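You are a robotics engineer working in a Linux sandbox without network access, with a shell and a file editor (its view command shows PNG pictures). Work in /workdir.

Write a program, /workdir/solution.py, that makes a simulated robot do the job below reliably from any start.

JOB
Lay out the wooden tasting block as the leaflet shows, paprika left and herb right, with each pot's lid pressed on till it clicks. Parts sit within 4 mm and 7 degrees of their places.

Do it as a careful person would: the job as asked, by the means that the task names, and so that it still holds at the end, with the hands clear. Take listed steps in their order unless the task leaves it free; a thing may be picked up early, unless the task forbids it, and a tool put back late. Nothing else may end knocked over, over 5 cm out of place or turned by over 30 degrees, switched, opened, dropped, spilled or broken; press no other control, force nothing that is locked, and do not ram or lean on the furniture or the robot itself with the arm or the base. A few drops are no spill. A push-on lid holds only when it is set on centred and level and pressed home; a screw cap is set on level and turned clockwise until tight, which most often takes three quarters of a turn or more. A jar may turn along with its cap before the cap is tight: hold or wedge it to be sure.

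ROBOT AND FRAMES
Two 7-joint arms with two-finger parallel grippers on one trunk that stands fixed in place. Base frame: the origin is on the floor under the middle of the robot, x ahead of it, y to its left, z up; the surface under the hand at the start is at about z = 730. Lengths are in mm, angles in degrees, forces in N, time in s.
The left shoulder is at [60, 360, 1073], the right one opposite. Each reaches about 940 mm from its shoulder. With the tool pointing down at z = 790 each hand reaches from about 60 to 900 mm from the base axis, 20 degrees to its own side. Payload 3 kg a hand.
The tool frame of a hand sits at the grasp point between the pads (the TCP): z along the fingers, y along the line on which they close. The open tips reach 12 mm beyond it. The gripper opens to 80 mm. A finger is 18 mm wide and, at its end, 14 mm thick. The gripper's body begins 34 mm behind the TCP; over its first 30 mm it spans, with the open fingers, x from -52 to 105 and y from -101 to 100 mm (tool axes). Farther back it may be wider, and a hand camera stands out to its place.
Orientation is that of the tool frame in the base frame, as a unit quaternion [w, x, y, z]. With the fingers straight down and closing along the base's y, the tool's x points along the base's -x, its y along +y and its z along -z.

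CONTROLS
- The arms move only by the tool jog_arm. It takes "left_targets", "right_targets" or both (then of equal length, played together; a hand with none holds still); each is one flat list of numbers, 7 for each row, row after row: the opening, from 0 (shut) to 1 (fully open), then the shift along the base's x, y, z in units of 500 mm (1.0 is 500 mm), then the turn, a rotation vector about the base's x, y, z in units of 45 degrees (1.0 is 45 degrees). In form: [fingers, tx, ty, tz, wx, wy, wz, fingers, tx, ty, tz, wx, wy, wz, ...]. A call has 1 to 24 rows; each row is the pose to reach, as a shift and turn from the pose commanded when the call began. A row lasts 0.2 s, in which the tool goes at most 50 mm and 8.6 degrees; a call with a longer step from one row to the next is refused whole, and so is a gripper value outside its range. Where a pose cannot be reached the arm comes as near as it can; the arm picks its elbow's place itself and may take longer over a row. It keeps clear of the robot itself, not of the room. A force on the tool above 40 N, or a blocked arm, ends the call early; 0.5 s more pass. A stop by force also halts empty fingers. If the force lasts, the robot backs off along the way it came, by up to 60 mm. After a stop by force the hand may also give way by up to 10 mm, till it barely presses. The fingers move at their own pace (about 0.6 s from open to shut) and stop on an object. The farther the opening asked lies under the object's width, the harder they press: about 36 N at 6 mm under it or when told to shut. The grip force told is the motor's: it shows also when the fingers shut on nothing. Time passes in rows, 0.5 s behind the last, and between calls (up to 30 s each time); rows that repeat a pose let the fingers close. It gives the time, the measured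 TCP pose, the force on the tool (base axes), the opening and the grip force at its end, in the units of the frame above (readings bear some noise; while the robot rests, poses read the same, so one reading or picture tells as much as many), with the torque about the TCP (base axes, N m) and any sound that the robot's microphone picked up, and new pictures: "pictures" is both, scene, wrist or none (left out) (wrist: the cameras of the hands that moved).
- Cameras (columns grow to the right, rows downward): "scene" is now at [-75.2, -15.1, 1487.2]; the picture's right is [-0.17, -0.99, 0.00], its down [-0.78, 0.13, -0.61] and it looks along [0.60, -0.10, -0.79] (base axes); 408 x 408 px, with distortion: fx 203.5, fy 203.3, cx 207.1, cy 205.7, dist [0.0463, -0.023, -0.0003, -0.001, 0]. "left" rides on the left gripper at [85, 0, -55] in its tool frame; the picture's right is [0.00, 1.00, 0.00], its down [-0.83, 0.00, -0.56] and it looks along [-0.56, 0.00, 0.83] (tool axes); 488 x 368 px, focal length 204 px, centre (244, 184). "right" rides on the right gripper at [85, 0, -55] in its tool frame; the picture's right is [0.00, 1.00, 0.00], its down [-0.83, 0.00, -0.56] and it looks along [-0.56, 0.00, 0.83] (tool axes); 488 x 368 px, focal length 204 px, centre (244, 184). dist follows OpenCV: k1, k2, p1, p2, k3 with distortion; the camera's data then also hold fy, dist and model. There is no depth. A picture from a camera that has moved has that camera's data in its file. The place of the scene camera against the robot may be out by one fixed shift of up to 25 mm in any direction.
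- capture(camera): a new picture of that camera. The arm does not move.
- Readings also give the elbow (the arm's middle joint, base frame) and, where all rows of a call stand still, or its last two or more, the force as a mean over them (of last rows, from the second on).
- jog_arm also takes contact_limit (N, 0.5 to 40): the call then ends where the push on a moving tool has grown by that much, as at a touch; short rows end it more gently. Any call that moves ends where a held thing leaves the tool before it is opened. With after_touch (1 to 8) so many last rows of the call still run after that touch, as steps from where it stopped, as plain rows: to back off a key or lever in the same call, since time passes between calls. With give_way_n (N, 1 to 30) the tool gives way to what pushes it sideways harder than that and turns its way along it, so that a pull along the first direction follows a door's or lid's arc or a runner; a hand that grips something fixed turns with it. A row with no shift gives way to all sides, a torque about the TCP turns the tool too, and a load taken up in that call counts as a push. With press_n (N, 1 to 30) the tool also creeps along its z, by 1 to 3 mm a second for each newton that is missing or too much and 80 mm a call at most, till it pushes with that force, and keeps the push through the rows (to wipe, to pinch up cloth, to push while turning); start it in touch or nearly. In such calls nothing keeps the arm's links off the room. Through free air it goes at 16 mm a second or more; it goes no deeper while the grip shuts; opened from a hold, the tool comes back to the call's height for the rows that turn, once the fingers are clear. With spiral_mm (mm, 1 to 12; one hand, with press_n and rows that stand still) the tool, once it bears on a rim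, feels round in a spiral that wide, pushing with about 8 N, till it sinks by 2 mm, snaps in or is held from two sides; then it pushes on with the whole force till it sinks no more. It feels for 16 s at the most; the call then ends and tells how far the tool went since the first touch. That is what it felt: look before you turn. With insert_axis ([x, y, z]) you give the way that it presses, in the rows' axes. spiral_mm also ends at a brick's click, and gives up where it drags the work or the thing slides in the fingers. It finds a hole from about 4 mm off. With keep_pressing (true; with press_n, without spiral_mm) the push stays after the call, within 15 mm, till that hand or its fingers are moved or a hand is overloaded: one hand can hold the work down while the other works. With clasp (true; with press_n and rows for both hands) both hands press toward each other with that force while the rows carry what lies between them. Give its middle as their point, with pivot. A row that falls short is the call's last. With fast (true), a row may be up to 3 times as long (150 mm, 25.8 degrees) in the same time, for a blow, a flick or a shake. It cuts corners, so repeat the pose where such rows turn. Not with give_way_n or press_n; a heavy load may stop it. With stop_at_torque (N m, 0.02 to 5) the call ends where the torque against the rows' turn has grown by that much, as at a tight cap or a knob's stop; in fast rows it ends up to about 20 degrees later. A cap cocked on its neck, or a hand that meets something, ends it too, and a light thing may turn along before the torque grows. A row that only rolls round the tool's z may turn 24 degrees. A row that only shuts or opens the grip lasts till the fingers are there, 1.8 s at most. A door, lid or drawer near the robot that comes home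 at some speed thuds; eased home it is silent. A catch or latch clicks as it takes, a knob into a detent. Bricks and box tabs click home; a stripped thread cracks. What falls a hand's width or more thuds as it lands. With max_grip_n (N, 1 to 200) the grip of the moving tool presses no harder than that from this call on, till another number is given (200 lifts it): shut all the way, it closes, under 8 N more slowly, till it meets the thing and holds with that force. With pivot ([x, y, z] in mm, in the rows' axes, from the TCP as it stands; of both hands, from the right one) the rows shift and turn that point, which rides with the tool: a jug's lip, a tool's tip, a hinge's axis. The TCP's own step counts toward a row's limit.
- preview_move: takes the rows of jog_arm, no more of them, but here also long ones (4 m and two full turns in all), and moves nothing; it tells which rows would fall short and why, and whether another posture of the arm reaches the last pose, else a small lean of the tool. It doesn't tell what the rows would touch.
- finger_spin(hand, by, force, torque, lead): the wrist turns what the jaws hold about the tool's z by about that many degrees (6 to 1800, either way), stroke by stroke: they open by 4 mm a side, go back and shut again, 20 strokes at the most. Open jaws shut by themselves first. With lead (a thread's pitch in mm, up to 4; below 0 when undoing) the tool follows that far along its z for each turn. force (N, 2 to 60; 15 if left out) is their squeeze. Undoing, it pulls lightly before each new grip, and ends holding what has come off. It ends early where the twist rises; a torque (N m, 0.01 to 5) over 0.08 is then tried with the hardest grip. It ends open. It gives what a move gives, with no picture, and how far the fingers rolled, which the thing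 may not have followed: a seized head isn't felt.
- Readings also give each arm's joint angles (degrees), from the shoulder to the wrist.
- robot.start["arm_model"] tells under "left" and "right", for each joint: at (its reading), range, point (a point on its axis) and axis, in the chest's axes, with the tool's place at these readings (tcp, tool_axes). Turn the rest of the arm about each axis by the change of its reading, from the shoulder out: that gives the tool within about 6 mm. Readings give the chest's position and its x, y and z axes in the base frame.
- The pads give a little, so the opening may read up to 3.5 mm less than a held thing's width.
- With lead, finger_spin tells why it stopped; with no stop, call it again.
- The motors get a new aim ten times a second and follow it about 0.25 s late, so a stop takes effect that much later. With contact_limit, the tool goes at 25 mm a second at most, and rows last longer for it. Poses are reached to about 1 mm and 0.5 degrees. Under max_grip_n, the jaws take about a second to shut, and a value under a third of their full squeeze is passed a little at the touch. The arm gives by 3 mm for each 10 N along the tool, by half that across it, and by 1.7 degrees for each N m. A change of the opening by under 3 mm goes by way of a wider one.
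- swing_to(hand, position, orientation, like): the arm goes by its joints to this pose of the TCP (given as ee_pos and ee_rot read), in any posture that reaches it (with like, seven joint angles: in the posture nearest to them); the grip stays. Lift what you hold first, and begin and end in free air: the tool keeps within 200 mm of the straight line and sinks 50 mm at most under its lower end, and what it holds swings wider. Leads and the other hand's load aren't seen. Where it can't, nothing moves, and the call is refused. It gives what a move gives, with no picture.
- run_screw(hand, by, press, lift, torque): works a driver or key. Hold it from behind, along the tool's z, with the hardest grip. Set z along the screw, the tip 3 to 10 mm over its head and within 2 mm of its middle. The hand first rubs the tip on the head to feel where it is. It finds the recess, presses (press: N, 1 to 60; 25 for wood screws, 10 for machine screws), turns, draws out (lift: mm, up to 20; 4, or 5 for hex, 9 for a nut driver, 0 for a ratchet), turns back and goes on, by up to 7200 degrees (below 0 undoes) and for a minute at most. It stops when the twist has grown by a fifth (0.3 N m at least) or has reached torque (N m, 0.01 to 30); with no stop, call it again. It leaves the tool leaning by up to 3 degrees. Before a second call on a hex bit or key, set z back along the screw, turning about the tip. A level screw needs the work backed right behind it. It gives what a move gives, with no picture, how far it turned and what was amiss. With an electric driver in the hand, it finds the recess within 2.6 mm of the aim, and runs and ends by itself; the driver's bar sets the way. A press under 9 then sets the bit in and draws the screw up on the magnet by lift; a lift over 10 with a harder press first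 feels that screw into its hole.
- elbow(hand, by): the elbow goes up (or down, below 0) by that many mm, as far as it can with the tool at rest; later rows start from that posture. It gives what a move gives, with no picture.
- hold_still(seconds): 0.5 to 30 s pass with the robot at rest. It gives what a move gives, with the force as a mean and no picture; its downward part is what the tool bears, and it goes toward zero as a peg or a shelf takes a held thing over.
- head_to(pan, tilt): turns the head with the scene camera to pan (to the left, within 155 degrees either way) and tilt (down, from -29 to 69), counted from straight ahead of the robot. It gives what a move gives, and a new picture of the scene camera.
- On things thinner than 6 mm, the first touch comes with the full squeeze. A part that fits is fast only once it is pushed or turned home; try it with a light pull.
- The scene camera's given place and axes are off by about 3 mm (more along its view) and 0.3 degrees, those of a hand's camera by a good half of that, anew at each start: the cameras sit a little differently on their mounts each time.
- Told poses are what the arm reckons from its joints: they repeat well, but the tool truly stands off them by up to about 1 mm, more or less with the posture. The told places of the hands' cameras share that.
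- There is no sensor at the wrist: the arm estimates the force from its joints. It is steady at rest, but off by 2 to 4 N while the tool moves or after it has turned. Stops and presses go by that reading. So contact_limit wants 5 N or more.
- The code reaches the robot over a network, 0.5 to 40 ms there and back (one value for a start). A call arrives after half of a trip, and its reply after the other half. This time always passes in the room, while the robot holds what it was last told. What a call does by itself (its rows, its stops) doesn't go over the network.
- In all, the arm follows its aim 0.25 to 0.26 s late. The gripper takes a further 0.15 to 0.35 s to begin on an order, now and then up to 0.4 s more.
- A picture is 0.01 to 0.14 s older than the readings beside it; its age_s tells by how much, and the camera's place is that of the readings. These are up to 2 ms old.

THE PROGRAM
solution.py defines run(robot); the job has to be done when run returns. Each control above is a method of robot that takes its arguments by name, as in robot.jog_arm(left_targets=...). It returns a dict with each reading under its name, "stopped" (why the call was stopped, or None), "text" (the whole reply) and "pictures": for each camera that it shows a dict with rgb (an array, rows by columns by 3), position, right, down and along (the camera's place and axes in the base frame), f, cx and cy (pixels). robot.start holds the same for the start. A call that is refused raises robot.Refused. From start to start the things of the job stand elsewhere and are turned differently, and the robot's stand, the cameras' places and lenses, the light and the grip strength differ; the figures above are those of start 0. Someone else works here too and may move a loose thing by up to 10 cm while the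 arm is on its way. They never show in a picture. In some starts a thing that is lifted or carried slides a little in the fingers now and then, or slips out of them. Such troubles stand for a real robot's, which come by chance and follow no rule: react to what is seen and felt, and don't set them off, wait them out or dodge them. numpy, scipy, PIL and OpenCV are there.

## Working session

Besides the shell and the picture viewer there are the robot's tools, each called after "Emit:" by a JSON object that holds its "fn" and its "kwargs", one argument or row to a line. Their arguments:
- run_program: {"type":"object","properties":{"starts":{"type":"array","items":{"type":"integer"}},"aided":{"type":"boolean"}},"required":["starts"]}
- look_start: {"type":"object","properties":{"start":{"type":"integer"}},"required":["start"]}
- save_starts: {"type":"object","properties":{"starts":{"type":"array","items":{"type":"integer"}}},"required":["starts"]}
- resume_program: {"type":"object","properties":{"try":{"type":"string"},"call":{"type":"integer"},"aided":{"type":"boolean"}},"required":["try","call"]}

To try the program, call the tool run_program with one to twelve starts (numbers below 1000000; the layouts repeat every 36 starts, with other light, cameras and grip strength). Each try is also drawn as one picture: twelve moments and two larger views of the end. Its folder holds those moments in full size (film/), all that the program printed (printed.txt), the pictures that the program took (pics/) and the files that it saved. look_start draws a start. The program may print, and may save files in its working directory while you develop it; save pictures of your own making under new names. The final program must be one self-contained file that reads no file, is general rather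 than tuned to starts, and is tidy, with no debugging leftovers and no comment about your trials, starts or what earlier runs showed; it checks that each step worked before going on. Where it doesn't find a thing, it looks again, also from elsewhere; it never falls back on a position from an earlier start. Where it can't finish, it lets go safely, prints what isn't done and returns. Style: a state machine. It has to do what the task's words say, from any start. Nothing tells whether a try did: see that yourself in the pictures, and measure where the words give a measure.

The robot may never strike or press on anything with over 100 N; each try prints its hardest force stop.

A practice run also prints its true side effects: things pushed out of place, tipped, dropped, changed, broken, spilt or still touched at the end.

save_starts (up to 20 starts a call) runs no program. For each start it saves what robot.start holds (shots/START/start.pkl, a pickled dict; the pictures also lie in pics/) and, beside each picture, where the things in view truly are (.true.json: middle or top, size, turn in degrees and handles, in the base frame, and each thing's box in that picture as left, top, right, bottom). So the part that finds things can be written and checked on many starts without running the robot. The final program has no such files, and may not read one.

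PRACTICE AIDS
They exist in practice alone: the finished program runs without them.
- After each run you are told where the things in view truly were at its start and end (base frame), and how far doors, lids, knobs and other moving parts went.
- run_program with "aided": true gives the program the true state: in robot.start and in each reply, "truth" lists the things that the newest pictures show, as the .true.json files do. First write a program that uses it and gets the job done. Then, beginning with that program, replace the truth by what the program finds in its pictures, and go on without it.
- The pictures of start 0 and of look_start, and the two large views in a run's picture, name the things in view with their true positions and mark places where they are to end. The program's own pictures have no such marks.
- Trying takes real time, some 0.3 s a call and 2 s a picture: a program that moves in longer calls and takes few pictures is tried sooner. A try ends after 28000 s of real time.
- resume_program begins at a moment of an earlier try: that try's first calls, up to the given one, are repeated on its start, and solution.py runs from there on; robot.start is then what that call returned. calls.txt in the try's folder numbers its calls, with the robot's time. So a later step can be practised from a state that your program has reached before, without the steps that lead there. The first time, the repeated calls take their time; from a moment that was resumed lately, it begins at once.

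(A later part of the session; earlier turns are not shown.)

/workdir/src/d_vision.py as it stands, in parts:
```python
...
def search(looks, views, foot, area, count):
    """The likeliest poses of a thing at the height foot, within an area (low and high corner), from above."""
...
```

View /workdir/runs/015_start216/film.png

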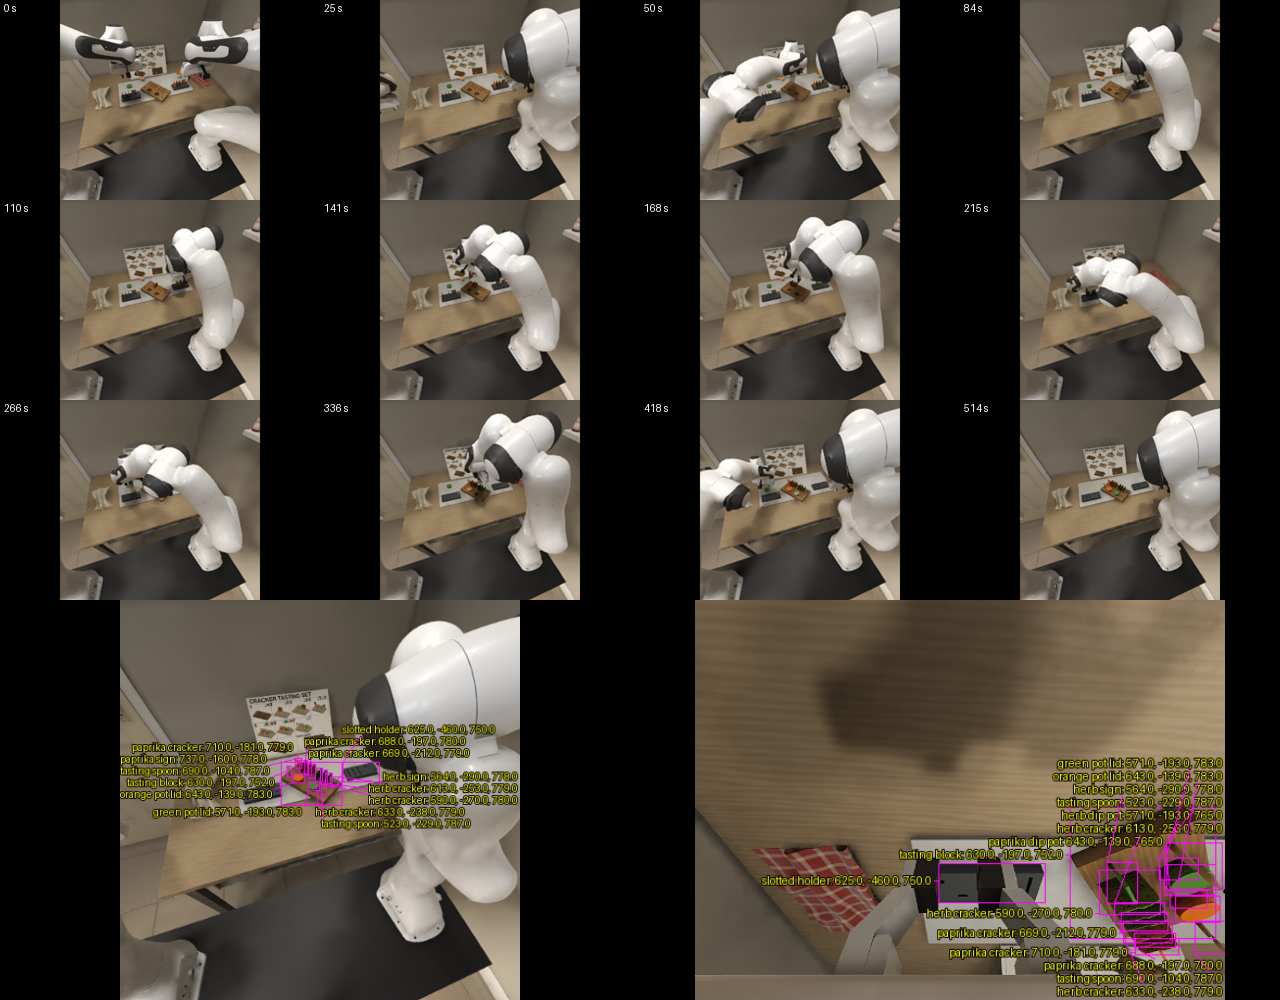

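```bash
cd /workdir && ls runs/015_start216 && cut -c1-150 runs/015_start216/notes.txt | awk 'NR<45 || NR>225'
```

```text
calls.pkl
calls.txt
film
film.png
log.pkl
notes.txt
pics
printed.txt
solution.py
   0.0 #0 WAKE pic 0
  19.1 #10 SURVEY pic 0
  31.7 #20 CALIBRATE pic 3
  55.0 #36   mount left [-0.75 -1.15 -1.78] [-0.23  0.04  0.07]
  55.0 #36   mount right [0.5  0.8  0.63] [-0.18  0.04  0.01]
  55.0 #36 TAKE_STOCK pic 9
  55.0 #36     block (631.3 -197.5 764.0 y-143.3 l0.0) 
  55.0 #36     board (700.3 -210.8 740.0 y-90.0 l0.0) 
  55.0 #36     holder (624.9 -459.6 760.0 y-89.9 l0.0) 
  55.0 #36     holder (624.8 39.7 760.0 y-90.4 l0.0) 
  55.0 #36     paprika lid (839.0 -535.7 740.0 y-0.0 l0.0) 
  55.0 #36     herb lid (778.6 40.6 740.0 y0.0 l0.0) 
  55.0 #36     paprika pot (834.0 -108.6 740.0 y0.0 l0.0) 
  55.0 #36     herb pot (760.0 -516.2 740.0 y0.0 l0.0) 
  55.0 #36 CHOOSE pic 9
  55.0 #36   plan paprika cracker right cost 8 tilt 0 from (624.8 -392.6 744.0 y-89.9 l0.0) to block (669.8 -212.4 746.0 y-143.3 l0.0) spin 0
  55.0 #36 APPROACH PAPRIKA CRACKER pic 9
  76.1 #42     fit holder 1 n67 s0.99 l0.99 d0.26 a0.99 move 0.0 0.1 0.29 (625.0 -459.6 760.0 y-89.6 l0.0)
  77.9 #44     fit holder 2 n122 s0.90 l0.81 d0.15 a0.90 move -0.0 -0.0 -0.06 (625.0 -459.6 760.0 y-89.7 l0.0)
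  77.9 #44 GRASP PAPRIKA CRACKER pic 11
  86.0 #49 CARRY PAPRIKA CRACKER pic 11
  88.4 #51     fit block 1 n309 s0.99 l0.99 d0.11 a0.99 move 0.9 -1.4 0.09 (629.6 -196.9 764.0 y-143.2 l0.0)
  90.3 #53     fit block 2 n593 s0.99 l1.00 d0.08 a0.99 move -0.1 -0.2 -0.00 (629.6 -196.7 764.0 y-143.2 l0.0)
  90.3 #53 INSERT PAPRIKA CRACKER pic 13
  94.7 #55     touch 8 left 0.4 op 2.4
  94.7 #55 RELEASE PAPRIKA CRACKER pic 13
  97.6 #58     fit block 1 n286 s1.00 l1.00 d0.09 a1.00 move -0.2 -0.3 0.02 (629.6 -196.3 764.0 y-143.2 l0.0)
  97.6 #58     confirm paprika cracker True 0.54
  99.1 #59 CHOOSE pic 14
  99.1 #59   plan paprika cracker right cost 8 tilt 0 from (624.9 -448.6 744.0 y-89.7 l0.0) to block (689.0 -195.6 746.0 y-143.2 l0.0) spin 0
  99.1 #59 APPROACH PAPRIKA CRACKER pic 14
 103.1 #62     fit holder 1 n72 s0.74 l0.74 d0.24 a0.74 move 0.2 -0.3 -0.05 (624.7 -459.8 760.0 y-89.7 l0.0)
 104.7 #64     fit holder 2 n140 s0.73 l0.72 d0.14 a0.73 move -0.2 -0.1 0.05 (624.6 -459.6 760.0 y-89.7 l0.0)
 104.7 #64 GRASP PAPRIKA CRACKER pic 16
 112.9 #69 CARRY PAPRIKA CRACKER pic 16
 115.5 #71     fit block 1 n289 s0.99 l0.99 d0.11 a0.98 move 0.4 0.5 -0.06 (629.6 -197.0 764.0 y-143.3 l0.0)
 117.4 #73     fit block 2 n514 s0.99 l1.00 d0.08 a0.99 move -0.1 -0.1 0.04 (629.6 -196.8 764.0 y-143.2 l0.0)
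 117.4 #73 INSERT PAPRIKA CRACKER pic 18
 121.9 #75     touch 8 left 0.0 op 2.1
 121.9 #75 RELEASE PAPRIKA CRACKER pic 18
 124.8 #78     fit block 1 n235 s1.00 l1.00 d0.11 a1.00 move -0.2 -0.3 0.03 (629.6 -196.4 764.0 y-143.2 l0.0)
 124.8 #78     confirm paprika cracker True 0.74
 126.3 #79 CHOOSE pic 19
 126.3 #79   plan paprika cracker right cost 8 tilt 0 from (625.1 78.7 744.0 y-90.4 l0.0) to block (709.8 -180.1 746.0 y-143.2 l0.0) spin 0
 430.7 #301     fit herb pot 2 n65 s0.82 l0.84 d0.23 a0.82 move 0.0 0.2 0.00 (572.0 -193.5 746.0 y-143.3 l0.0)
 430.7 #301 PRESS_LID HERB LID pic 77
 434.3 #303     touch 8 left 0.8 op 49.8
 434.3 #304   HEARD snap
 435.7 #304     touch 16 left -1.4 op 49.8
 435.7 #304 RELEASE HERB LID pic 77
 439.2 #307     fit block 1 n90 s0.74 l0.74 d0.18 a0.74 move -0.0 -0.2 -0.01 (630.8 -197.3 764.0 y-143.3 l0.0)
 439.2 #307     fit herb lid 1 n25 s0.60 l0.60 d0.32 a0.60 move -0.1 0.7 -0.00 (572.5 -193.7 777.0 y-143.3 l0.0)
 441.1 #308 CHOOSE pic 78
 441.1 #308   plan spoon right cost 4 tilt 0 from (606.8 -26.1 744.0 y-90.0 l0.0) to block (691.5 -104.7 746.0 y-143.3 l0.0) spin 0
 441.1 #308 APPROACH SPOON pic 78
 452.2 #315     fit holder 1 n175 s1.00 l1.00 d0.17 a1.00 move -0.6 -0.2 0.13 (624.6 41.5 760.0 y-89.9 l0.0)
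 454.1 #317     fit holder 2 n301 s1.00 l1.00 d0.15 a0.97 move 0.3 0.1 -0.05 (624.7 41.1 760.0 y-89.9 l0.0)
 454.1 #317 GRASP SPOON pic 80
 462.1 #322 CARRY SPOON pic 80
 463.9 #324     fit block 1 n74 s0.89 l0.89 d0.26 a0.87 move 0.2 -1.1 0.03 (630.0 -196.5 764.0 y-143.3 l0.0)
 465.8 #326     fit block 2 n130 s0.92 l0.95 d0.18 a0.90 move 0.0 -0.0 -0.01 (629.9 -196.5 764.0 y-143.3 l0.0)
 465.8 #326 INSERT SPOON pic 82
 470.6 #328     touch 8 left 0.1 op 5.1
 470.6 #328 RELEASE SPOON pic 82
 474.0 #331     fit block 1 n45 s0.88 l0.88 d0.28 a0.88 move 0.2 -0.1 -0.09 (629.7 -196.6 764.0 y-143.4 l0.0)
 474.0 #331     confirm spoon True 0.79
 475.4 #332 CHOOSE pic 83
 475.4 #332   plan spoon right cost 3 tilt -0 from (607.1 -526.1 744.0 y-89.9 l0.0) to block (523.6 -228.2 746.0 y-143.4 l0.0) spin 0
 475.4 #332 APPROACH SPOON pic 83
 479.4 #335     fit holder 1 n176 s0.99 l0.99 d0.17 a0.99 move 0.0 -0.2 -0.07 (624.7 -459.1 760.0 y-89.9 l0.0)
 481.2 #337     fit holder 2 n302 s1.00 l1.00 d0.13 a1.00 move 0.0 -0.1 -0.03 (624.7 -459.1 760.0 y-90.0 l0.0)
 481.2 #337 GRASP SPOON pic 85
 489.3 #342 CARRY SPOON pic 85
 492.0 #344     fit block 1 n81 s0.90 l0.90 d0.29 a0.90 move -0.4 -0.0 0.13 (630.0 -196.4 764.0 y-143.2 l0.0)
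 493.8 #346     fit block 2 n127 s0.83 l0.75 d0.24 a0.83 move 0.2 -0.0 -0.05 (629.8 -196.5 764.0 y-143.3 l0.0)
 493.8 #346 INSERT SPOON pic 87
 498.4 #348     touch 8 left 0.3 op 5.1
 498.4 #348 RELEASE SPOON pic 87
 501.3 #351     fit block 1 n53 s0.82 l0.82 d0.25 a0.82 move -0.1 0.1 0.04 (629.9 -196.5 764.0 y-143.2 l0.0)
 501.3 #351     confirm spoon True 0.87
 502.8 #352 CHOOSE pic 88
 502.8 #352 INSPECT pic 88
 510.2 #358     fit block 3 n222 s0.90 l0.90 d0.15 a0.88 move 0.0 -0.1 0.04 (629.8 -196.5 764.0 y-143.2 l0.0)
 510.2 #358     confirm paprika cracker True 0.94
 510.2 #358     confirm paprika cracker True 0.57
 510.2 #358     confirm paprika cracker True 1.00
 510.2 #358     confirm herb cracker True 0.94
 510.2 #358     confirm herb cracker True 0.98
 510.2 #358     confirm herb cracker True 0.75
 510.2 #358     confirm paprika sign True 0.80
 510.2 #358     confirm herb sign True 0.96
 510.2 #358     fit paprika lid 3 n88 s0.70 l0.64 d0.23 a0.70 move -0.8 -0.5 -0.00 (643.4 -138.3 777.0 y-143.2 l0.0)
 510.2 #358     fit herb lid 3 n64 s0.52 l0.69 d0.24 a0.52 move -0.2 -0.9 0.00 (571.1 -192.1 777.0 y-143.2 l0.0)
 510.2 #358     confirm spoon True 0.81
 510.2 #358     confirm spoon True 1.00
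 510.2 #358 FINISH pic 91
 513.9 #360 END cpu 24
```

```bash
cd /workdir && ls runs/015_start216/film | head -20; cat > tmp/an.py <<'E'
import sys,glob,re
for d in sorted(glob.glob(f'/workdir/runs/{sys.argv[1]}*')):
    try: L=open(d+'/notes.txt').read().split('\n')
    except FileNotFoundError: print(d,'no notes'); continue
    print('==',d.split('/')[-1],L[-2].strip()); state=''
    for l in L:
        w=l.split()
        if len(w)<3: continue
        if ' pic ' in l:
            state=' '.join(w[2:])
            if w[2] in('SEEK','DIVERT','RECOVER') or w[2]=='SURVEY' and w[-1]!='0': print('  ',' '.join(w))
            continue
        bad=False
        if w[2]=='fit' and not state.startswith('SEEK'):
            m=re.search(r' s([\d.]+) l([\d.]+) d([\d.inf]+) a([\d.]+) move (\S+) (\S+)',l); s,la,db,a,x,y=map(float,m.groups())
            bad=a<float(sys.argv[2] if len(sys.argv)>2 else 0.58) or la<0.55 or db>0.7 or (abs(x)>2.5 or abs(y)>2.5) and 'APPROACH' not in state or abs(x)>4.5 or abs(y)>4.5
            l=l[:l.rindex('(')]
        elif w[2]=='touch': bad=abs(float(w[5]))>2.5 or w[3] not in('8','16')
        elif w[2]=='confirm': bad=float(w[-1])<0.35
        elif w[2] in('SETBACK','STOPPED') or w[2]=='HEARD' and w[3]!='snap' or 'LOST' in l: bad=True
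        if bad: print('  ',' '.join(l.split())[:130],'|',state.lower())
E
python3 tmp/an.py 015
```

```text
00_0s.png
01_25s.png
02_50s.png
03_84s.png
04_110s.png
05_141s.png
06_168s.png
07_215s.png
08_266s.png
09_336s.png
10_418s.png
11_514s.png
== 015_start216 513.9 #360 END cpu 24
   346.1 #240 fit block 1 n75 s0.89 l0.89 d0.19 a0.48 move -0.2 -0.1 -0.05 | release herb pot pic 58
   391.6 #271 fit herb lid 2 n38 s0.45 l0.00 d0.30 a0.29 move 0.0 0.0 0.00 | approach herb lid pic 64
   391.6 #271 fit herb lid 1 n0 s0.00 l0.00 dinf a0.00 move 0.0 0.0 0.00 | approach herb lid pic 64
   391.6 #271 SEEK pic 66
   405.0 #281 fit herb lid 1 n42 s1.00 l1.00 d1.13 a1.00 move 0.3 0.8 0.04 | approach herb lid pic 69
   405.0 #281 SEEK pic 70
   510.2 #358 fit herb lid 3 n64 s0.52 l0.69 d0.24 a0.52 move -0.2 -0.9 0.00 | inspect pic 88
```

Emit:
{"fn": "run_program", "kwargs": {
  "starts": [217,218,219,220,221,222,223,224,225,226,227,228]
}}

```text
start 217: the program ran to its end; ended at 524 s after 347 calls; force stops 0; side effects: none; picture: runs/016_start217/film.png
truly, at the start (base frame, mm): tasting block middle [628.0, -119.0, 752.0], turned -37.0 degrees; paprika cracker middle [675.0, -293.0, 777.0], turned -90.0 degrees; paprika cracker middle [675.0, 179.0, 777.0], turned -90.0 degrees; paprika cracker middle [675.0, -349.0, 777.0], turned -90.0 degrees; paprika dip pot middle [878.0, 118.0, 759.0], turned -97.0 degrees; tasting spoon middle [657.0, 73.0, 785.0], turned -90.0 degrees; paprika sign middle [693.0, -394.0, 776.0], turned -90.0 degrees; herb cracker middle [675.0, 207.0, 777.0], turned -90.0 degrees; herb cracker middle [675.0, -321.0, 777.0], turned -90.0 degrees; herb cracker middle [675.0, 151.0, 777.0], turned -90.0 degrees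; herb dip pot middle [877.0, -288.0, 759.0], turned -136.0 degrees; tasting spoon middle [657.0, -427.0, 785.0], turned -90.0 degrees; herb sign middle [693.0, 106.0, 776.0], turned -90.0 degrees; orange pot lid middle [796.0, -426.0, 746.0], turned 14.0 degrees; green pot lid middle [820.0, 243.0, 746.0], turned 132.0 degrees; slotted holder middle [675.0, -360.0, 750.0], turned -90.0 degrees
truly, at the end (base frame, mm): tasting block middle [628.0, -119.0, 752.0], turned -37.0 degrees; paprika cracker middle [632.0, -77.0, 779.0], turned -37.0 degrees; paprika cracker middle [591.0, -46.0, 779.0], turned -37.0 degrees; paprika cracker middle [611.0, -61.0, 779.0], turned -37.0 degrees; paprika dip pot middle [569.0, -121.0, 765.0], turned -80.0 degrees; tasting spoon middle [523.0, -86.0, 787.0], turned -37.0 degrees; paprika sign middle [564.0, -25.0, 778.0], turned -37.0 degrees; herb cracker middle [668.0, -104.0, 779.0], turned -37.0 degrees; herb cracker middle [687.0, -119.0, 779.0], turned -37.0 degrees; herb cracker middle [709.0, -135.0, 779.0], turned -37.0 degrees; herb dip pot middle [642.0, -176.0, 765.0], turned -94.0 degrees; tasting spoon middle [688.0, -211.0, 787.0], turned -37.0 degrees; herb sign middle [736.0, -156.0, 778.0], turned -37.0 degrees; orange pot lid middle [569.0, -121.0, 783.0], turned 59.0 degrees; green pot lid middle [642.0, -176.0, 783.0], turned 38.0 degrees; slotted holder middle [675.0, -360.0, 750.0], turned -90.0 degrees
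Done: every part is in its place, and both lids clicked.

start 218: the program ran to its end; ended at 616 s after 422 calls; force stops 0; side effects: none; picture: runs/016_start218/film.png
truly, at the start (base frame, mm): tasting block middle [705.0, -110.0, 752.0], turned -90.0 degrees; paprika cracker middle [675.0, -293.0, 777.0], turned -90.0 degrees; paprika cracker middle [675.0, 179.0, 777.0], turned -90.0 degrees; paprika cracker middle [675.0, -349.0, 777.0], turned -90.0 degrees; paprika dip pot middle [861.0, 53.0, 759.0], turned 28.0 degrees; tasting spoon middle [657.0, 73.0, 785.0], turned -90.0 degrees; paprika sign middle [693.0, -394.0, 776.0], turned -90.0 degrees; herb cracker middle [675.0, 207.0, 777.0], turned -90.0 degrees; herb cracker middle [675.0, -321.0, 777.0], turned -90.0 degrees; herb cracker middle [675.0, 151.0, 777.0], turned -90.0 degrees; herb dip pot middle [798.0, -292.0, 759.0], turned 47.0 degrees; tasting spoon middle [657.0, -427.0, 785.0], turned -90.0 degrees; herb sign middle [693.0, 106.0, 776.0], turned -90.0 degrees; orange pot lid middle [868.0, -347.0, 746.0], turned 90.0 degrees; green pot lid middle [779.0, 199.0, 746.0], turned 50.0 degrees; slotted holder middle [675.0, 140.0, 750.0], turned -90.0 degrees
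truly, at the end (base frame, mm): tasting block middle [705.0, -110.0, 752.0], turned -90.0 degrees; paprika cracker middle [741.0, -88.0, 779.0], turned -90.0 degrees; paprika cracker middle [741.0, -37.0, 779.0], turned -90.0 degrees; paprika cracker middle [741.0, -63.0, 779.0], turned -90.0 degrees; paprika dip pot middle [666.0, -65.0, 765.0], turned -1.0 degrees; tasting spoon middle [667.0, -5.0, 787.0], turned -90.0 degrees; paprika sign middle [741.0, -2.0, 778.0], turned -90.0 degrees; herb cracker middle [741.0, -185.0, 779.0], turned -90.0 degrees; herb cracker middle [740.0, -133.0, 779.0], turned -90.0 degrees; herb cracker middle [741.0, -159.0, 779.0], turned -90.0 degrees; herb dip pot middle [668.0, -156.0, 765.0], turned -120.0 degrees; tasting spoon middle [668.0, -214.0, 787.0], turned -90.0 degrees; herb sign middle [741.0, -218.0, 778.0], turned -90.0 degrees; orange pot lid middle [538.0, -390.0, 736.0], turned 86.0 degrees; green pot lid middle [668.0, -156.0, 783.0], turned 52.0 degrees; slotted holder middle [675.0, -360.0, 750.0], turned -90.0 degrees
Not done: 1 x paprika lid

start 219: the program ran to its end; ended at 516 s after 356 calls; force stops 0; side effects: none; picture: runs/016_start219/film.png
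truly, at the start (base frame, mm): tasting block middle [562.0, -146.0, 752.0], turned 17.0 degrees; paprika cracker middle [565.0, -329.0, 777.0], turned -90.0 degrees; paprika cracker middle [569.0, 143.0, 777.0], turned -90.0 degrees; paprika cracker middle [565.0, -385.0, 777.0], turned -90.0 degrees; paprika dip pot middle [743.0, 38.0, 759.0], turned -103.0 degrees; tasting spoon middle [550.0, 37.0, 785.0], turned -90.0 degrees; paprika sign middle [583.0, -430.0, 776.0], turned -90.0 degrees; herb cracker middle [569.0, 171.0, 777.0], turned -90.0 degrees; herb cracker middle [565.0, -357.0, 777.0], turned -90.0 degrees; herb cracker middle [569.0, 115.0, 777.0], turned -90.0 degrees; herb dip pot middle [662.0, -328.0, 759.0], turned -117.0 degrees; tasting spoon middle [546.0, -462.0, 785.0], turned -90.0 degrees; herb sign middle [586.0, 70.0, 776.0], turned -90.0 degrees; orange pot lid middle [776.0, -461.0, 746.0], turned -165.0 degrees; green pot lid middle [769.0, 158.0, 746.0], turned 97.0 degrees; slotted holder middle [569.0, 104.0, 750.0], turned -90.0 degrees
truly, at the end (base frame, mm): tasting block middle [562.0, -145.0, 752.0], turned 17.0 degrees; paprika cracker middle [530.0, -117.0, 779.0], turned 17.0 degrees; paprika cracker middle [480.0, -133.0, 779.0], turned 17.0 degrees; paprika cracker middle [505.0, -125.0, 779.0], turned 18.0 degrees; paprika dip pot middle [530.0, -195.0, 765.0], turned -143.0 degrees; tasting spoon middle [474.0, -213.0, 787.0], turned 18.0 degrees; paprika sign middle [448.0, -144.0, 778.0], turned 17.0 degrees; herb cracker middle [572.0, -104.0, 779.0], turned 18.0 degrees; herb cracker middle [597.0, -96.0, 779.0], turned 18.0 degrees; herb cracker middle [622.0, -88.0, 779.0], turned 17.0 degrees; herb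 dip pot middle [616.0, -167.0, 765.0], turned -171.0 degrees; tasting spoon middle [673.0, -150.0, 787.0], turned 18.0 degrees; orange pot lid middle [530.0, -195.0, 783.0], turned -62.0 degrees; green pot lid middle [616.0, -167.0, 783.0], turned 54.0 degrees; slotted holder middle [565.0, -396.0, 750.0], turned -90.0 degrees; red cloth middle [640.0, -664.0, 735.0], its own corners [[775.0, -593.0, 731.0], [768.0, -739.0, 731.0], [517.0, -764.0, 731.0], [510.0, -628.0, 731.0]], 56% lying open
GRASP: the right hand was stopped: stopped in row 7 (right hand): the held thing left the tool; the commanded pose is now the measured one
Done: every part is in its place, and both lids clicked.

start 220: the program ran to its end; ended at 512 s after 353 calls; force stops 0; side effects: none; picture: runs/016_start220/film.png
truly, at the start (base frame, mm): tasting block middle [655.0, -210.0, 752.0], turned -90.0 degrees; paprika cracker middle [625.0, -393.0, 777.0], turned -90.0 degrees; paprika cracker middle [625.0, 79.0, 777.0], turned -90.0 degrees; paprika cracker middle [625.0, -449.0, 777.0], turned -90.0 degrees; paprika dip pot middle [765.0, -34.0, 759.0], turned -134.0 degrees; tasting spoon middle [607.0, -27.0, 785.0], turned -90.0 degrees; paprika sign middle [643.0, -494.0, 776.0], turned -90.0 degrees; herb cracker middle [625.0, 107.0, 777.0], turned -90.0 degrees; herb cracker middle [625.0, -421.0, 777.0], turned -90.0 degrees; herb cracker middle [625.0, 51.0, 777.0], turned -90.0 degrees; herb dip pot middle [788.0, -294.0, 759.0], turned -127.0 degrees; tasting spoon middle [607.0, -527.0, 785.0], turned -90.0 degrees; herb sign middle [643.0, 6.0, 776.0], turned -90.0 degrees; orange pot lid middle [762.0, -474.0, 746.0], turned 152.0 degrees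; green pot lid middle [794.0, 71.0, 746.0], turned 104.0 degrees; slotted holder middle [625.0, 40.0, 750.0], turned -90.0 degrees
truly, at the end (base frame, mm): tasting block middle [655.0, -210.0, 752.0], turned -90.0 degrees; paprika cracker middle [691.0, -187.0, 779.0], turned -90.0 degrees; paprika cracker middle [691.0, -135.0, 779.0], turned -90.0 degrees; paprika cracker middle [690.0, -162.0, 779.0], turned -90.0 degrees; paprika dip pot middle [617.0, -164.0, 765.0], turned 26.0 degrees; tasting spoon middle [618.0, -107.0, 787.0], turned -90.0 degrees; paprika sign middle [692.0, -103.0, 778.0], turned -90.0 degrees; herb cracker middle [691.0, -231.0, 779.0], turned -90.0 degrees; herb cracker middle [690.0, -257.0, 779.0], turned -90.0 degrees; herb cracker middle [690.0, -282.0, 780.0], turned -90.0 degrees; herb dip pot middle [618.0, -256.0, 765.0], turned -137.0 degrees; tasting spoon middle [617.0, -315.0, 787.0], turned -90.0 degrees; herb sign middle [690.0, -319.0, 778.0], turned -90.0 degrees; orange pot lid middle [617.0, -164.0, 783.0], turned 165.0 degrees; green pot lid middle [618.0, -256.0, 783.0], turned 107.0 degrees; slotted holder middle [625.0, -460.0, 750.0], turned -90.0 degrees
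Done: every part is in its place, and both lids clicked.

start 221: the program ran to its end; ended at 615 s after 406 calls; force stops 0; side effects: none; picture: runs/016_start221/film.png
truly, at the start (base frame, mm): tasting block middle [646.0, -106.0, 752.0], turned -6.0 degrees; paprika cracker middle [645.0, -311.0, 777.0], turned -93.0 degrees; paprika cracker middle [669.0, 160.0, 777.0], turned -93.0 degrees; paprika cracker middle [642.0, -367.0, 777.0], turned -93.0 degrees; paprika dip pot middle [823.0, 35.0, 759.0], turned 125.0 degrees; tasting spoon middle [645.0, 56.0, 785.0], turned -93.0 degrees; paprika sign middle [658.0, -413.0, 776.0], turned -93.0 degrees; herb cracker middle [670.0, 188.0, 777.0], turned -93.0 degrees; herb cracker middle [644.0, -339.0, 777.0], turned -93.0 degrees; herb cracker middle [667.0, 133.0, 777.0], turned -93.0 degrees; herb dip pot middle [821.0, -302.0, 759.0], turned 107.0 degrees; tasting spoon middle [620.0, -444.0, 785.0], turned -93.0 degrees; herb sign middle [683.0, 87.0, 776.0], turned -93.0 degrees; orange pot lid middle [830.0, -438.0, 746.0], turned 132.0 degrees; green pot lid middle [854.0, 122.0, 746.0], turned -23.0 degrees; slotted holder middle [642.0, -378.0, 750.0], turned -93.0 degrees
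truly, at the end (base frame, mm): tasting block middle [646.0, -106.0, 752.0], turned -6.0 degrees; paprika cracker middle [629.0, -68.0, 779.0], turned -6.0 degrees; paprika cracker middle [577.0, -64.0, 779.0], turned -7.0 degrees; paprika cracker middle [604.0, -65.0, 779.0], turned -6.0 degrees; paprika dip pot middle [598.0, -140.0, 765.0], turned -136.0 degrees; tasting spoon middle [746.0, -155.0, 787.0], turned -6.0 degrees; paprika sign middle [544.0, -59.0, 778.0], turned -6.0 degrees; herb cracker middle [673.0, -75.0, 779.0], turned -6.0 degrees; herb cracker middle [699.0, -78.0, 779.0], turned -6.0 degrees; herb cracker middle [725.0, -80.0, 779.0], turned -6.0 degrees; herb dip pot middle [686.0, -149.0, 765.0], turned 18.0 degrees; herb sign middle [758.0, -83.0, 778.0], turned -6.0 degrees; orange pot lid middle [598.0, -140.0, 783.0], turned -155.0 degrees; green pot lid middle [686.0, -149.0, 783.0], turned 0.0 degrees; slotted holder middle [642.0, -378.0, 750.0], turned -93.0 degrees; red cloth middle [739.0, -614.0, 735.0], its own corners [[874.0, -544.0, 731.0], [867.0, -689.0, 731.0], [617.0, -715.0, 731.0], [609.0, -578.0, 731.0]], 56% lying open
Done: every part is in its place, and both lids clicked.

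start 222: the program ran to its end; ended at 533 s after 365 calls; force stops 0; side effects: none; picture: runs/016_start222/film.png
truly, at the start (base frame, mm): tasting block middle [571.0, -116.0, 752.0], turned 170.0 degrees; paprika cracker middle [625.0, -343.0, 777.0], turned -90.0 degrees; paprika cracker middle [625.0, 129.0, 777.0], turned -90.0 degrees; paprika cracker middle [625.0, -399.0, 777.0], turned -90.0 degrees; paprika dip pot middle [772.0, -75.0, 759.0], turned -171.0 degrees; tasting spoon middle [607.0, 23.0, 785.0], turned -90.0 degrees; paprika sign middle [643.0, -444.0, 776.0], turned -90.0 degrees; herb cracker middle [625.0, 157.0, 777.0], turned -90.0 degrees; herb cracker middle [625.0, -371.0, 777.0], turned -90.0 degrees; herb cracker middle [625.0, 101.0, 777.0], turned -90.0 degrees; herb dip pot middle [774.0, -300.0, 759.0], turned 108.0 degrees; tasting spoon middle [607.0, -477.0, 785.0], turned -90.0 degrees; herb sign middle [643.0, 56.0, 776.0], turned -90.0 degrees; orange pot lid middle [819.0, -385.0, 746.0], turned 8.0 degrees; green pot lid middle [772.0, 37.0, 746.0], turned 177.0 degrees; slotted holder middle [625.0, -410.0, 750.0], turned -90.0 degrees
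truly, at the end (base frame, mm): tasting block middle [571.0, -116.0, 752.0], turned 169.0 degrees; paprika cracker middle [613.0, -158.0, 779.0], turned 169.0 degrees; paprika cracker middle [588.0, -155.0, 780.0], turned 169.0 degrees; paprika cracker middle [640.0, -163.0, 780.0], turned 169.0 degrees; paprika dip pot middle [623.0, -87.0, 765.0], turned -122.0 degrees; tasting spoon middle [680.0, -97.0, 787.0], turned 169.0 degrees; paprika sign middle [671.0, -169.0, 778.0], turned 169.0 degrees; herb cracker middle [544.0, -145.0, 779.0], turned 169.0 degrees; herb cracker middle [519.0, -140.0, 779.0], turned 169.0 degrees; herb cracker middle [494.0, -136.0, 780.0], turned 169.0 degrees; herb dip pot middle [491.0, -369.0, 749.0], turned 102.0 degrees; orange pot lid middle [623.0, -87.0, 783.0], turned 66.0 degrees; green pot lid middle [772.0, 37.0, 746.0], turned 177.0 degrees; slotted holder middle [625.0, -410.0, 750.0], turned -90.0 degrees; red cloth middle [690.0, -664.0, 735.0], its own corners [[825.0, -593.0, 731.0], [818.0, -739.0, 731.0], [567.0, -764.0, 731.0], [560.0, -628.0, 731.0]], 56% lying open; cream cloth middle [707.0, 350.0, 739.0], its own corners [[584.0, 255.0, 731.0], [591.0, 406.0, 731.0], [829.0, 451.0, 731.0], [828.0, 290.0, 731.0]], 43% lying open
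Not done: 1 x herb pot, 1 x herb lid

start 223: the program ran to its end; ended at 531 s after 352 calls; force stops 0; side effects: none; picture: runs/016_start223/film.png
truly, at the start (base frame, mm): tasting block middle [541.0, -112.0, 752.0], turned 72.0 degrees; paprika cracker middle [558.0, -298.0, 777.0], turned -92.0 degrees; paprika cracker middle [571.0, 174.0, 777.0], turned -92.0 degrees; paprika cracker middle [557.0, -354.0, 777.0], turned -92.0 degrees; paprika dip pot middle [714.0, 20.0, 759.0], turned -20.0 degrees; tasting spoon middle [550.0, 69.0, 785.0], turned -92.0 degrees; paprika sign middle [573.0, -399.0, 776.0], turned -92.0 degrees; herb cracker middle [572.0, 202.0, 777.0], turned -92.0 degrees; herb cracker middle [557.0, -326.0, 777.0], turned -92.0 degrees; herb cracker middle [570.0, 146.0, 777.0], turned -92.0 degrees; herb dip pot middle [689.0, -293.0, 759.0], turned -171.0 degrees; tasting spoon middle [536.0, -431.0, 785.0], turned -92.0 degrees; herb sign middle [587.0, 101.0, 776.0], turned -92.0 degrees; orange pot lid middle [700.0, -376.0, 746.0], turned 142.0 degrees; green pot lid middle [736.0, 214.0, 746.0], turned -39.0 degrees; slotted holder middle [570.0, 135.0, 750.0], turned -92.0 degrees
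truly, at the end (base frame, mm): tasting block middle [541.0, -112.0, 752.0], turned 72.0 degrees; paprika cracker middle [500.0, -122.0, 779.0], turned 72.0 degrees; paprika cracker middle [484.0, -169.0, 779.0], turned 72.0 degrees; paprika cracker middle [492.0, -147.0, 779.0], turned 72.0 degrees; paprika dip pot middle [564.0, -167.0, 765.0], turned -24.0 degrees; tasting spoon middle [546.0, -222.0, 787.0], turned 72.0 degrees; paprika sign middle [474.0, -203.0, 778.0], turned 72.0 degrees; herb cracker middle [513.0, -80.0, 779.0], turned 72.0 degrees; herb cracker middle [521.0, -56.0, 779.0], turned 72.0 degrees; herb cracker middle [530.0, -31.0, 779.0], turned 72.0 degrees; tasting spoon middle [609.0, -25.0, 787.0], turned 72.0 degrees; herb sign middle [542.0, 2.0, 778.0], turned 72.0 degrees; orange pot lid middle [564.0, -167.0, 783.0], turned 134.0 degrees; green pot lid middle [591.0, -82.0, 783.0], turned -51.0 degrees; slotted holder middle [556.0, -365.0, 750.0], turned -92.0 degrees; red cloth middle [640.0, -614.0, 735.0], its own corners [[775.0, -543.0, 731.0], [768.0, -689.0, 731.0], [517.0, -714.0, 731.0], [510.0, -578.0, 731.0]], 56% lying open
Done: every part is in its place, and both lids clicked.

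start 224: the program ran to its end; ended at 560 s after 391 calls; force stops 0; side effects: none; picture: runs/016_start224/film.png
truly, at the start (base frame, mm): tasting block middle [571.0, -159.0, 752.0], turned -61.0 degrees; paprika cracker middle [625.0, -343.0, 777.0], turned -90.0 degrees; paprika cracker middle [625.0, 129.0, 777.0], turned -90.0 degrees; paprika cracker middle [625.0, -399.0, 777.0], turned -90.0 degrees; paprika dip pot middle [792.0, 19.0, 759.0], turned -70.0 degrees; tasting spoon middle [607.0, 23.0, 785.0], turned -90.0 degrees; paprika sign middle [643.0, -444.0, 776.0], turned -90.0 degrees; herb cracker middle [625.0, 157.0, 777.0], turned -90.0 degrees; herb cracker middle [625.0, -371.0, 777.0], turned -90.0 degrees; herb cracker middle [625.0, 101.0, 777.0], turned -90.0 degrees; herb dip pot middle [799.0, -289.0, 759.0], turned -61.0 degrees; tasting spoon middle [607.0, -477.0, 785.0], turned -90.0 degrees; herb sign middle [643.0, 56.0, 776.0], turned -90.0 degrees; orange pot lid middle [807.0, -405.0, 746.0], turned -167.0 degrees; green pot lid middle [777.0, 163.0, 746.0], turned 51.0 degrees; slotted holder middle [625.0, -410.0, 750.0], turned -90.0 degrees
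truly, at the end (base frame, mm): tasting block middle [571.0, -159.0, 752.0], turned -61.0 degrees; paprika cracker middle [592.0, -122.0, 779.0], turned -61.0 degrees; paprika cracker middle [567.0, -76.0, 779.0], turned -61.0 degrees; paprika cracker middle [579.0, -99.0, 779.0], turned -61.0 degrees; paprika dip pot middle [516.0, -138.0, 765.0], turned -18.0 degrees; tasting spoon middle [607.0, 23.0, 785.0], turned -90.0 degrees; paprika sign middle [550.0, -46.0, 778.0], turned -61.0 degrees; herb cracker middle [613.0, -160.0, 779.0], turned -61.0 degrees; herb cracker middle [625.0, -183.0, 779.0], turned -61.0 degrees; herb cracker middle [638.0, -206.0, 779.0], turned -61.0 degrees; herb dip pot middle [560.0, -216.0, 765.0], turned -29.0 degrees; tasting spoon middle [588.0, -268.0, 787.0], turned -61.0 degrees; herb sign middle [655.0, -236.0, 778.0], turned -61.0 degrees; orange pot lid middle [516.0, -138.0, 783.0], turned -138.0 degrees; green pot lid middle [560.0, -216.0, 783.0], turned 95.0 degrees; slotted holder middle [625.0, -410.0, 750.0], turned -90.0 degrees
Not done: 1 x paprika spoon

start 225: the program ran to its end; ended at 722 s after 496 calls; force stops 0; side effects: none; picture: runs/016_start225/film.png
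truly, at the start (base frame, mm): tasting block middle [675.0, -112.0, 752.0], turned -57.0 degrees; paprika cracker middle [614.0, -292.0, 777.0], turned -91.0 degrees; paprika cracker middle [622.0, 180.0, 777.0], turned -91.0 degrees; paprika cracker middle [613.0, -348.0, 777.0], turned -91.0 degrees; paprika dip pot middle [718.0, 80.0, 759.0], turned 28.0 degrees; tasting spoon middle [602.0, 74.0, 785.0], turned -91.0 degrees; paprika sign middle [631.0, -393.0, 776.0], turned -91.0 degrees; herb cracker middle [622.0, 208.0, 777.0], turned -91.0 degrees; herb cracker middle [614.0, -320.0, 777.0], turned -91.0 degrees; herb cracker middle [621.0, 152.0, 777.0], turned -91.0 degrees; herb dip pot middle [825.0, -384.0, 759.0], turned -177.0 degrees; tasting spoon middle [594.0, -425.0, 785.0], turned -91.0 degrees; herb sign middle [638.0, 107.0, 776.0], turned -91.0 degrees; orange pot lid middle [781.0, -474.0, 745.0], turned -58.0 degrees; green pot lid middle [842.0, 188.0, 746.0], turned -24.0 degrees; slotted holder middle [613.0, -359.0, 750.0], turned -91.0 degrees
truly, at the end (base frame, mm): tasting block middle [675.0, -112.0, 752.0], turned -57.0 degrees; paprika cracker middle [691.0, -74.0, 779.0], turned -57.0 degrees; paprika cracker middle [664.0, -30.0, 779.0], turned -56.0 degrees; paprika cracker middle [678.0, -52.0, 779.0], turned -57.0 degrees; paprika dip pot middle [618.0, -94.0, 765.0], turned 11.0 degrees; tasting spoon middle [586.0, -46.0, 787.0], turned -57.0 degrees; paprika sign middle [645.0, -2.0, 778.0], turned -57.0 degrees; herb cracker middle [745.0, -154.0, 779.0], turned -57.0 degrees; herb cracker middle [716.0, -110.0, 779.0], turned -57.0 degrees; herb cracker middle [730.0, -132.0, 779.0], turned -57.0 degrees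; herb dip pot middle [668.0, -169.0, 765.0], turned -140.0 degrees; tasting spoon middle [700.0, -220.0, 787.0], turned -56.0 degrees; herb sign middle [763.0, -183.0, 778.0], turned -57.0 degrees; orange pot lid middle [781.0, -474.0, 745.0], turned -58.0 degrees; green pot lid middle [487.0, 175.0, 736.0], turned -34.0 degrees; slotted holder middle [613.0, -359.0, 750.0], turned -91.0 degrees
GRASP: the right hand was stopped: stopped in row 7 (right hand): the held thing left the tool; the commanded pose is now the measured one
GRASP: the left hand was stopped: stopped in row 8 (left hand): the held thing left the tool; the commanded pose is now the measured one
Not done: 1 x paprika lid, 1 x herb lid

start 226: the program ran to its end; ended at 683 s after 437 calls; force stops 0; side effects: none; picture: runs/016_start226/film.png
truly, at the start (base frame, mm): tasting block middle [705.0, -87.0, 752.0], turned 16.0 degrees; paprika cracker middle [725.0, -293.0, 777.0], turned -90.0 degrees; paprika cracker middle [725.0, 179.0, 777.0], turned -90.0 degrees; paprika cracker middle [725.0, -349.0, 777.0], turned -90.0 degrees; paprika dip pot middle [895.0, 49.0, 759.0], turned 159.0 degrees; tasting spoon middle [707.0, 73.0, 785.0], turned -90.0 degrees; paprika sign middle [743.0, -394.0, 776.0], turned -90.0 degrees; herb cracker middle [725.0, 207.0, 777.0], turned -90.0 degrees; herb cracker middle [725.0, -321.0, 777.0], turned -90.0 degrees; herb cracker middle [725.0, 151.0, 777.0], turned -90.0 degrees; herb dip pot middle [905.0, -293.0, 759.0], turned -121.0 degrees; tasting spoon middle [707.0, -427.0, 785.0], turned -90.0 degrees; herb sign middle [743.0, 106.0, 776.0], turned -90.0 degrees; orange pot lid middle [904.0, -377.0, 746.0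], turned 142.0 degrees; green pot lid middle [851.0, 218.0, 746.0], turned 113.0 degrees; slotted holder middle [725.0, 140.0, 750.0], turned -90.0 degrees
truly, at the end (base frame, mm): tasting block middle [705.0, -87.0, 752.0], turned 15.0 degrees; paprika cracker middle [676.0, -59.0, 779.0], turned 15.0 degrees; paprika cracker middle [624.0, -72.0, 779.0], turned 16.0 degrees; paprika cracker middle [651.0, -66.0, 779.0], turned 15.0 degrees; paprika dip pot middle [673.0, -134.0, 765.0], turned -101.0 degrees; tasting spoon middle [816.0, -96.0, 787.0], turned 15.0 degrees; paprika sign middle [593.0, -82.0, 778.0], turned 16.0 degrees; herb cracker middle [718.0, -47.0, 779.0], turned 15.0 degrees; herb cracker middle [739.0, -42.0, 779.0], turned 15.0 degrees; herb cracker middle [767.0, -34.0, 779.0], turned 15.0 degrees; herb dip pot middle [758.0, -113.0, 765.0], turned -29.0 degrees; tasting spoon middle [615.0, -152.0, 787.0], turned 16.0 degrees; herb sign middle [743.0, 106.0, 776.0], turned -90.0 degrees; orange pot lid middle [673.0, -134.0, 783.0], turned -152.0 degrees; green pot lid middle [758.0, -113.0, 783.0], turned 150.0 degrees; slotted holder middle [725.0, -360.0, 750.0], turned -90.0 degrees
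CARRY: swing_to was refused: it found no way there; nothing moved
CARRY: swing_to was refused: it found no way there; nothing moved
CARRY: swing_to was refused: it found no way there; nothing moved
CARRY: swing_to was refused: it found no way there; nothing moved
CARRY: swing_to was refused: it found no way there; nothing moved
Not done: 1 x herb sign

start 227: the program ran to its end; ended at 857 s after 566 calls; force stops 0; side effects: none; picture: runs/016_start227/film.png
truly, at the start (base frame, mm): tasting block middle [677.0, -67.0, 752.0], turned -87.0 degrees; paprika cracker middle [725.0, -243.0, 777.0], turned -90.0 degrees; paprika cracker middle [725.0, 229.0, 777.0], turned -90.0 degrees; paprika cracker middle [725.0, -299.0, 777.0], turned -90.0 degrees; paprika dip pot middle [928.0, 160.0, 759.0], turned -102.0 degrees; tasting spoon middle [707.0, 123.0, 785.0], turned -90.0 degrees; paprika sign middle [743.0, -344.0, 776.0], turned -90.0 degrees; herb cracker middle [725.0, 257.0, 777.0], turned -90.0 degrees; herb cracker middle [725.0, -271.0, 777.0], turned -90.0 degrees; herb cracker middle [725.0, 201.0, 777.0], turned -90.0 degrees; herb dip pot middle [912.0, -272.0, 759.0], turned 7.0 degrees; tasting spoon middle [707.0, -377.0, 785.0], turned -90.0 degrees; herb sign middle [743.0, 156.0, 776.0], turned -90.0 degrees; orange pot lid middle [900.0, -403.0, 746.0], turned 144.0 degrees; green pot lid middle [838.0, 251.0, 746.0], turned 61.0 degrees; slotted holder middle [725.0, 190.0, 750.0], turned -90.0 degrees
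truly, at the end (base frame, mm): tasting block middle [676.0, -67.0, 752.0], turned -88.0 degrees; paprika cracker middle [710.0, -44.0, 779.0], turned -88.0 degrees; paprika dip pot middle [928.0, 160.0, 759.0], turned -102.0 degrees; tasting spoon middle [707.0, 124.0, 785.0], turned -90.0 degrees; paprika sign middle [707.0, 42.0, 778.0], turned -88.0 degrees; herb cracker middle [713.0, -113.0, 779.0], turned -88.0 degrees; herb cracker middle [559.0, -306.0, 731.0], turned 89.0 degrees; herb cracker middle [714.0, -139.0, 779.0], turned -88.0 degrees; herb dip pot middle [912.0, -272.0, 759.0], turned 7.0 degrees; tasting spoon middle [706.0, -377.0, 785.0], turned -87.0 degrees; herb sign middle [715.0, -173.0, 778.0], turned -87.0 degrees; orange pot lid middle [900.0, -403.0, 746.0], turned 144.0 degrees; green pot lid middle [838.0, 251.0, 746.0], turned 61.0 degrees; slotted holder middle [721.0, -309.0, 750.0], turned -88.0 degrees; spice jar middle [470.0, -523.0, 1340.0], turned 168.0 degrees; red cloth middle [790.0, -564.0, 735.0], its own corners [[925.0, -493.0, 731.0], [918.0, -639.0, 731.0], [667.0, -664.0, 731.0], [660.0, -528.0, 731.0]], 56% lying open
INSERT: the herb cracker did not go in
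CARRY: the right hand fell short
INSERT: the herb cracker did not go in
INSERT: the herb cracker did not go in
INSERT: the herb cracker did not go in
CARRY: the right hand fell short
CARRY: the right hand fell short
CARRY: the right hand fell short
CARRY: the right hand fell short
INSERT: the right hand fell short
INSERT: the right hand fell short
INSERT: the right hand fell short
INSERT: the right hand fell short
INSERT: the right hand fell short
INSERT: the right hand fell short
INSERT: the right hand fell short
CARRY: the right hand was stopped: stopped in row 8 (right hand): the held thing left the tool; the commanded pose is now the measured one
GRASP: the left hand was stopped: stopped in row 2 (left hand): the arm was blocked (forearm on something outside); the commanded pose is now the measured one
GRASP: the left hand fell short
GRASP: the left hand fell short
GRASP: the left hand fell short
Not done: 1 x herb cracker, 1 x paprika pot, 1 x herb pot, 1 x paprika lid, 1 x herb lid, 1 x paprika spoon, 1 x herb spoon

start 228: the program ran to its end; ended at 632 s after 416 calls; force stops 0; side effects: none; picture: runs/016_start228/film.png
truly, at the start (base frame, mm): tasting block middle [755.0, -110.0, 752.0], turned -90.0 degrees; paprika cracker middle [725.0, -293.0, 777.0], turned -90.0 degrees; paprika cracker middle [725.0, 179.0, 777.0], turned -90.0 degrees; paprika cracker middle [725.0, -349.0, 777.0], turned -90.0 degrees; paprika dip pot middle [878.0, 56.0, 759.0], turned -140.0 degrees; tasting spoon middle [707.0, 73.0, 785.0], turned -90.0 degrees; paprika sign middle [743.0, -394.0, 776.0], turned -90.0 degrees; herb cracker middle [725.0, 207.0, 777.0], turned -90.0 degrees; herb cracker middle [725.0, -321.0, 777.0], turned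 -90.0 degrees; herb cracker middle [725.0, 151.0, 777.0], turned -90.0 degrees; herb dip pot middle [894.0, -247.0, 759.0], turned 11.0 degrees; tasting spoon middle [707.0, -427.0, 785.0], turned -90.0 degrees; herb sign middle [743.0, 106.0, 776.0], turned -90.0 degrees; orange pot lid middle [909.0, -400.0, 746.0], turned 25.0 degrees; green pot lid middle [832.0, 160.0, 746.0], turned -48.0 degrees; slotted holder middle [725.0, 140.0, 750.0], turned -90.0 degrees
truly, at the end (base frame, mm): tasting block middle [755.0, -110.0, 752.0], turned -90.0 degrees; paprika cracker middle [791.0, -87.0, 779.0], turned -90.0 degrees; paprika cracker middle [791.0, -36.0, 779.0], turned -90.0 degrees; paprika cracker middle [790.0, -61.0, 779.0], turned -90.0 degrees; paprika dip pot middle [717.0, -64.0, 765.0], turned -116.0 degrees; tasting spoon middle [717.0, -6.0, 787.0], turned -90.0 degrees; paprika sign middle [790.0, -2.0, 778.0], turned -90.0 degrees; herb cracker middle [791.0, -183.0, 779.0], turned -90.0 degrees; herb cracker middle [791.0, -131.0, 779.0], turned -90.0 degrees; herb cracker middle [791.0, -157.0, 779.0], turned -90.0 degrees; herb dip pot middle [717.0, -154.0, 765.0], turned 6.0 degrees; tasting spoon middle [717.0, -214.0, 787.0], turned -90.0 degrees; herb sign middle [790.0, -218.0, 778.0], turned -90.0 degrees; orange pot lid middle [717.0, -64.0, 783.0], turned 53.0 degrees; green pot lid middle [717.0, -154.0, 783.0], turned -12.0 degrees; slotted holder middle [725.0, -359.0, 750.0], turned -90.0 degrees
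CARRY: swing_to was refused: it found no way there; nothing moved
CARRY: swing_to was refused: it found no way there; nothing moved
CARRY: swing_to was refused: it found no way there; nothing moved
CARRY: swing_to was refused: it found no way there; nothing moved
CARRY: swing_to was refused: it found no way there; nothing moved
CARRY: swing_to was refused: it found no way there; nothing moved
Done: every part is in its place, and both lids clicked.
```

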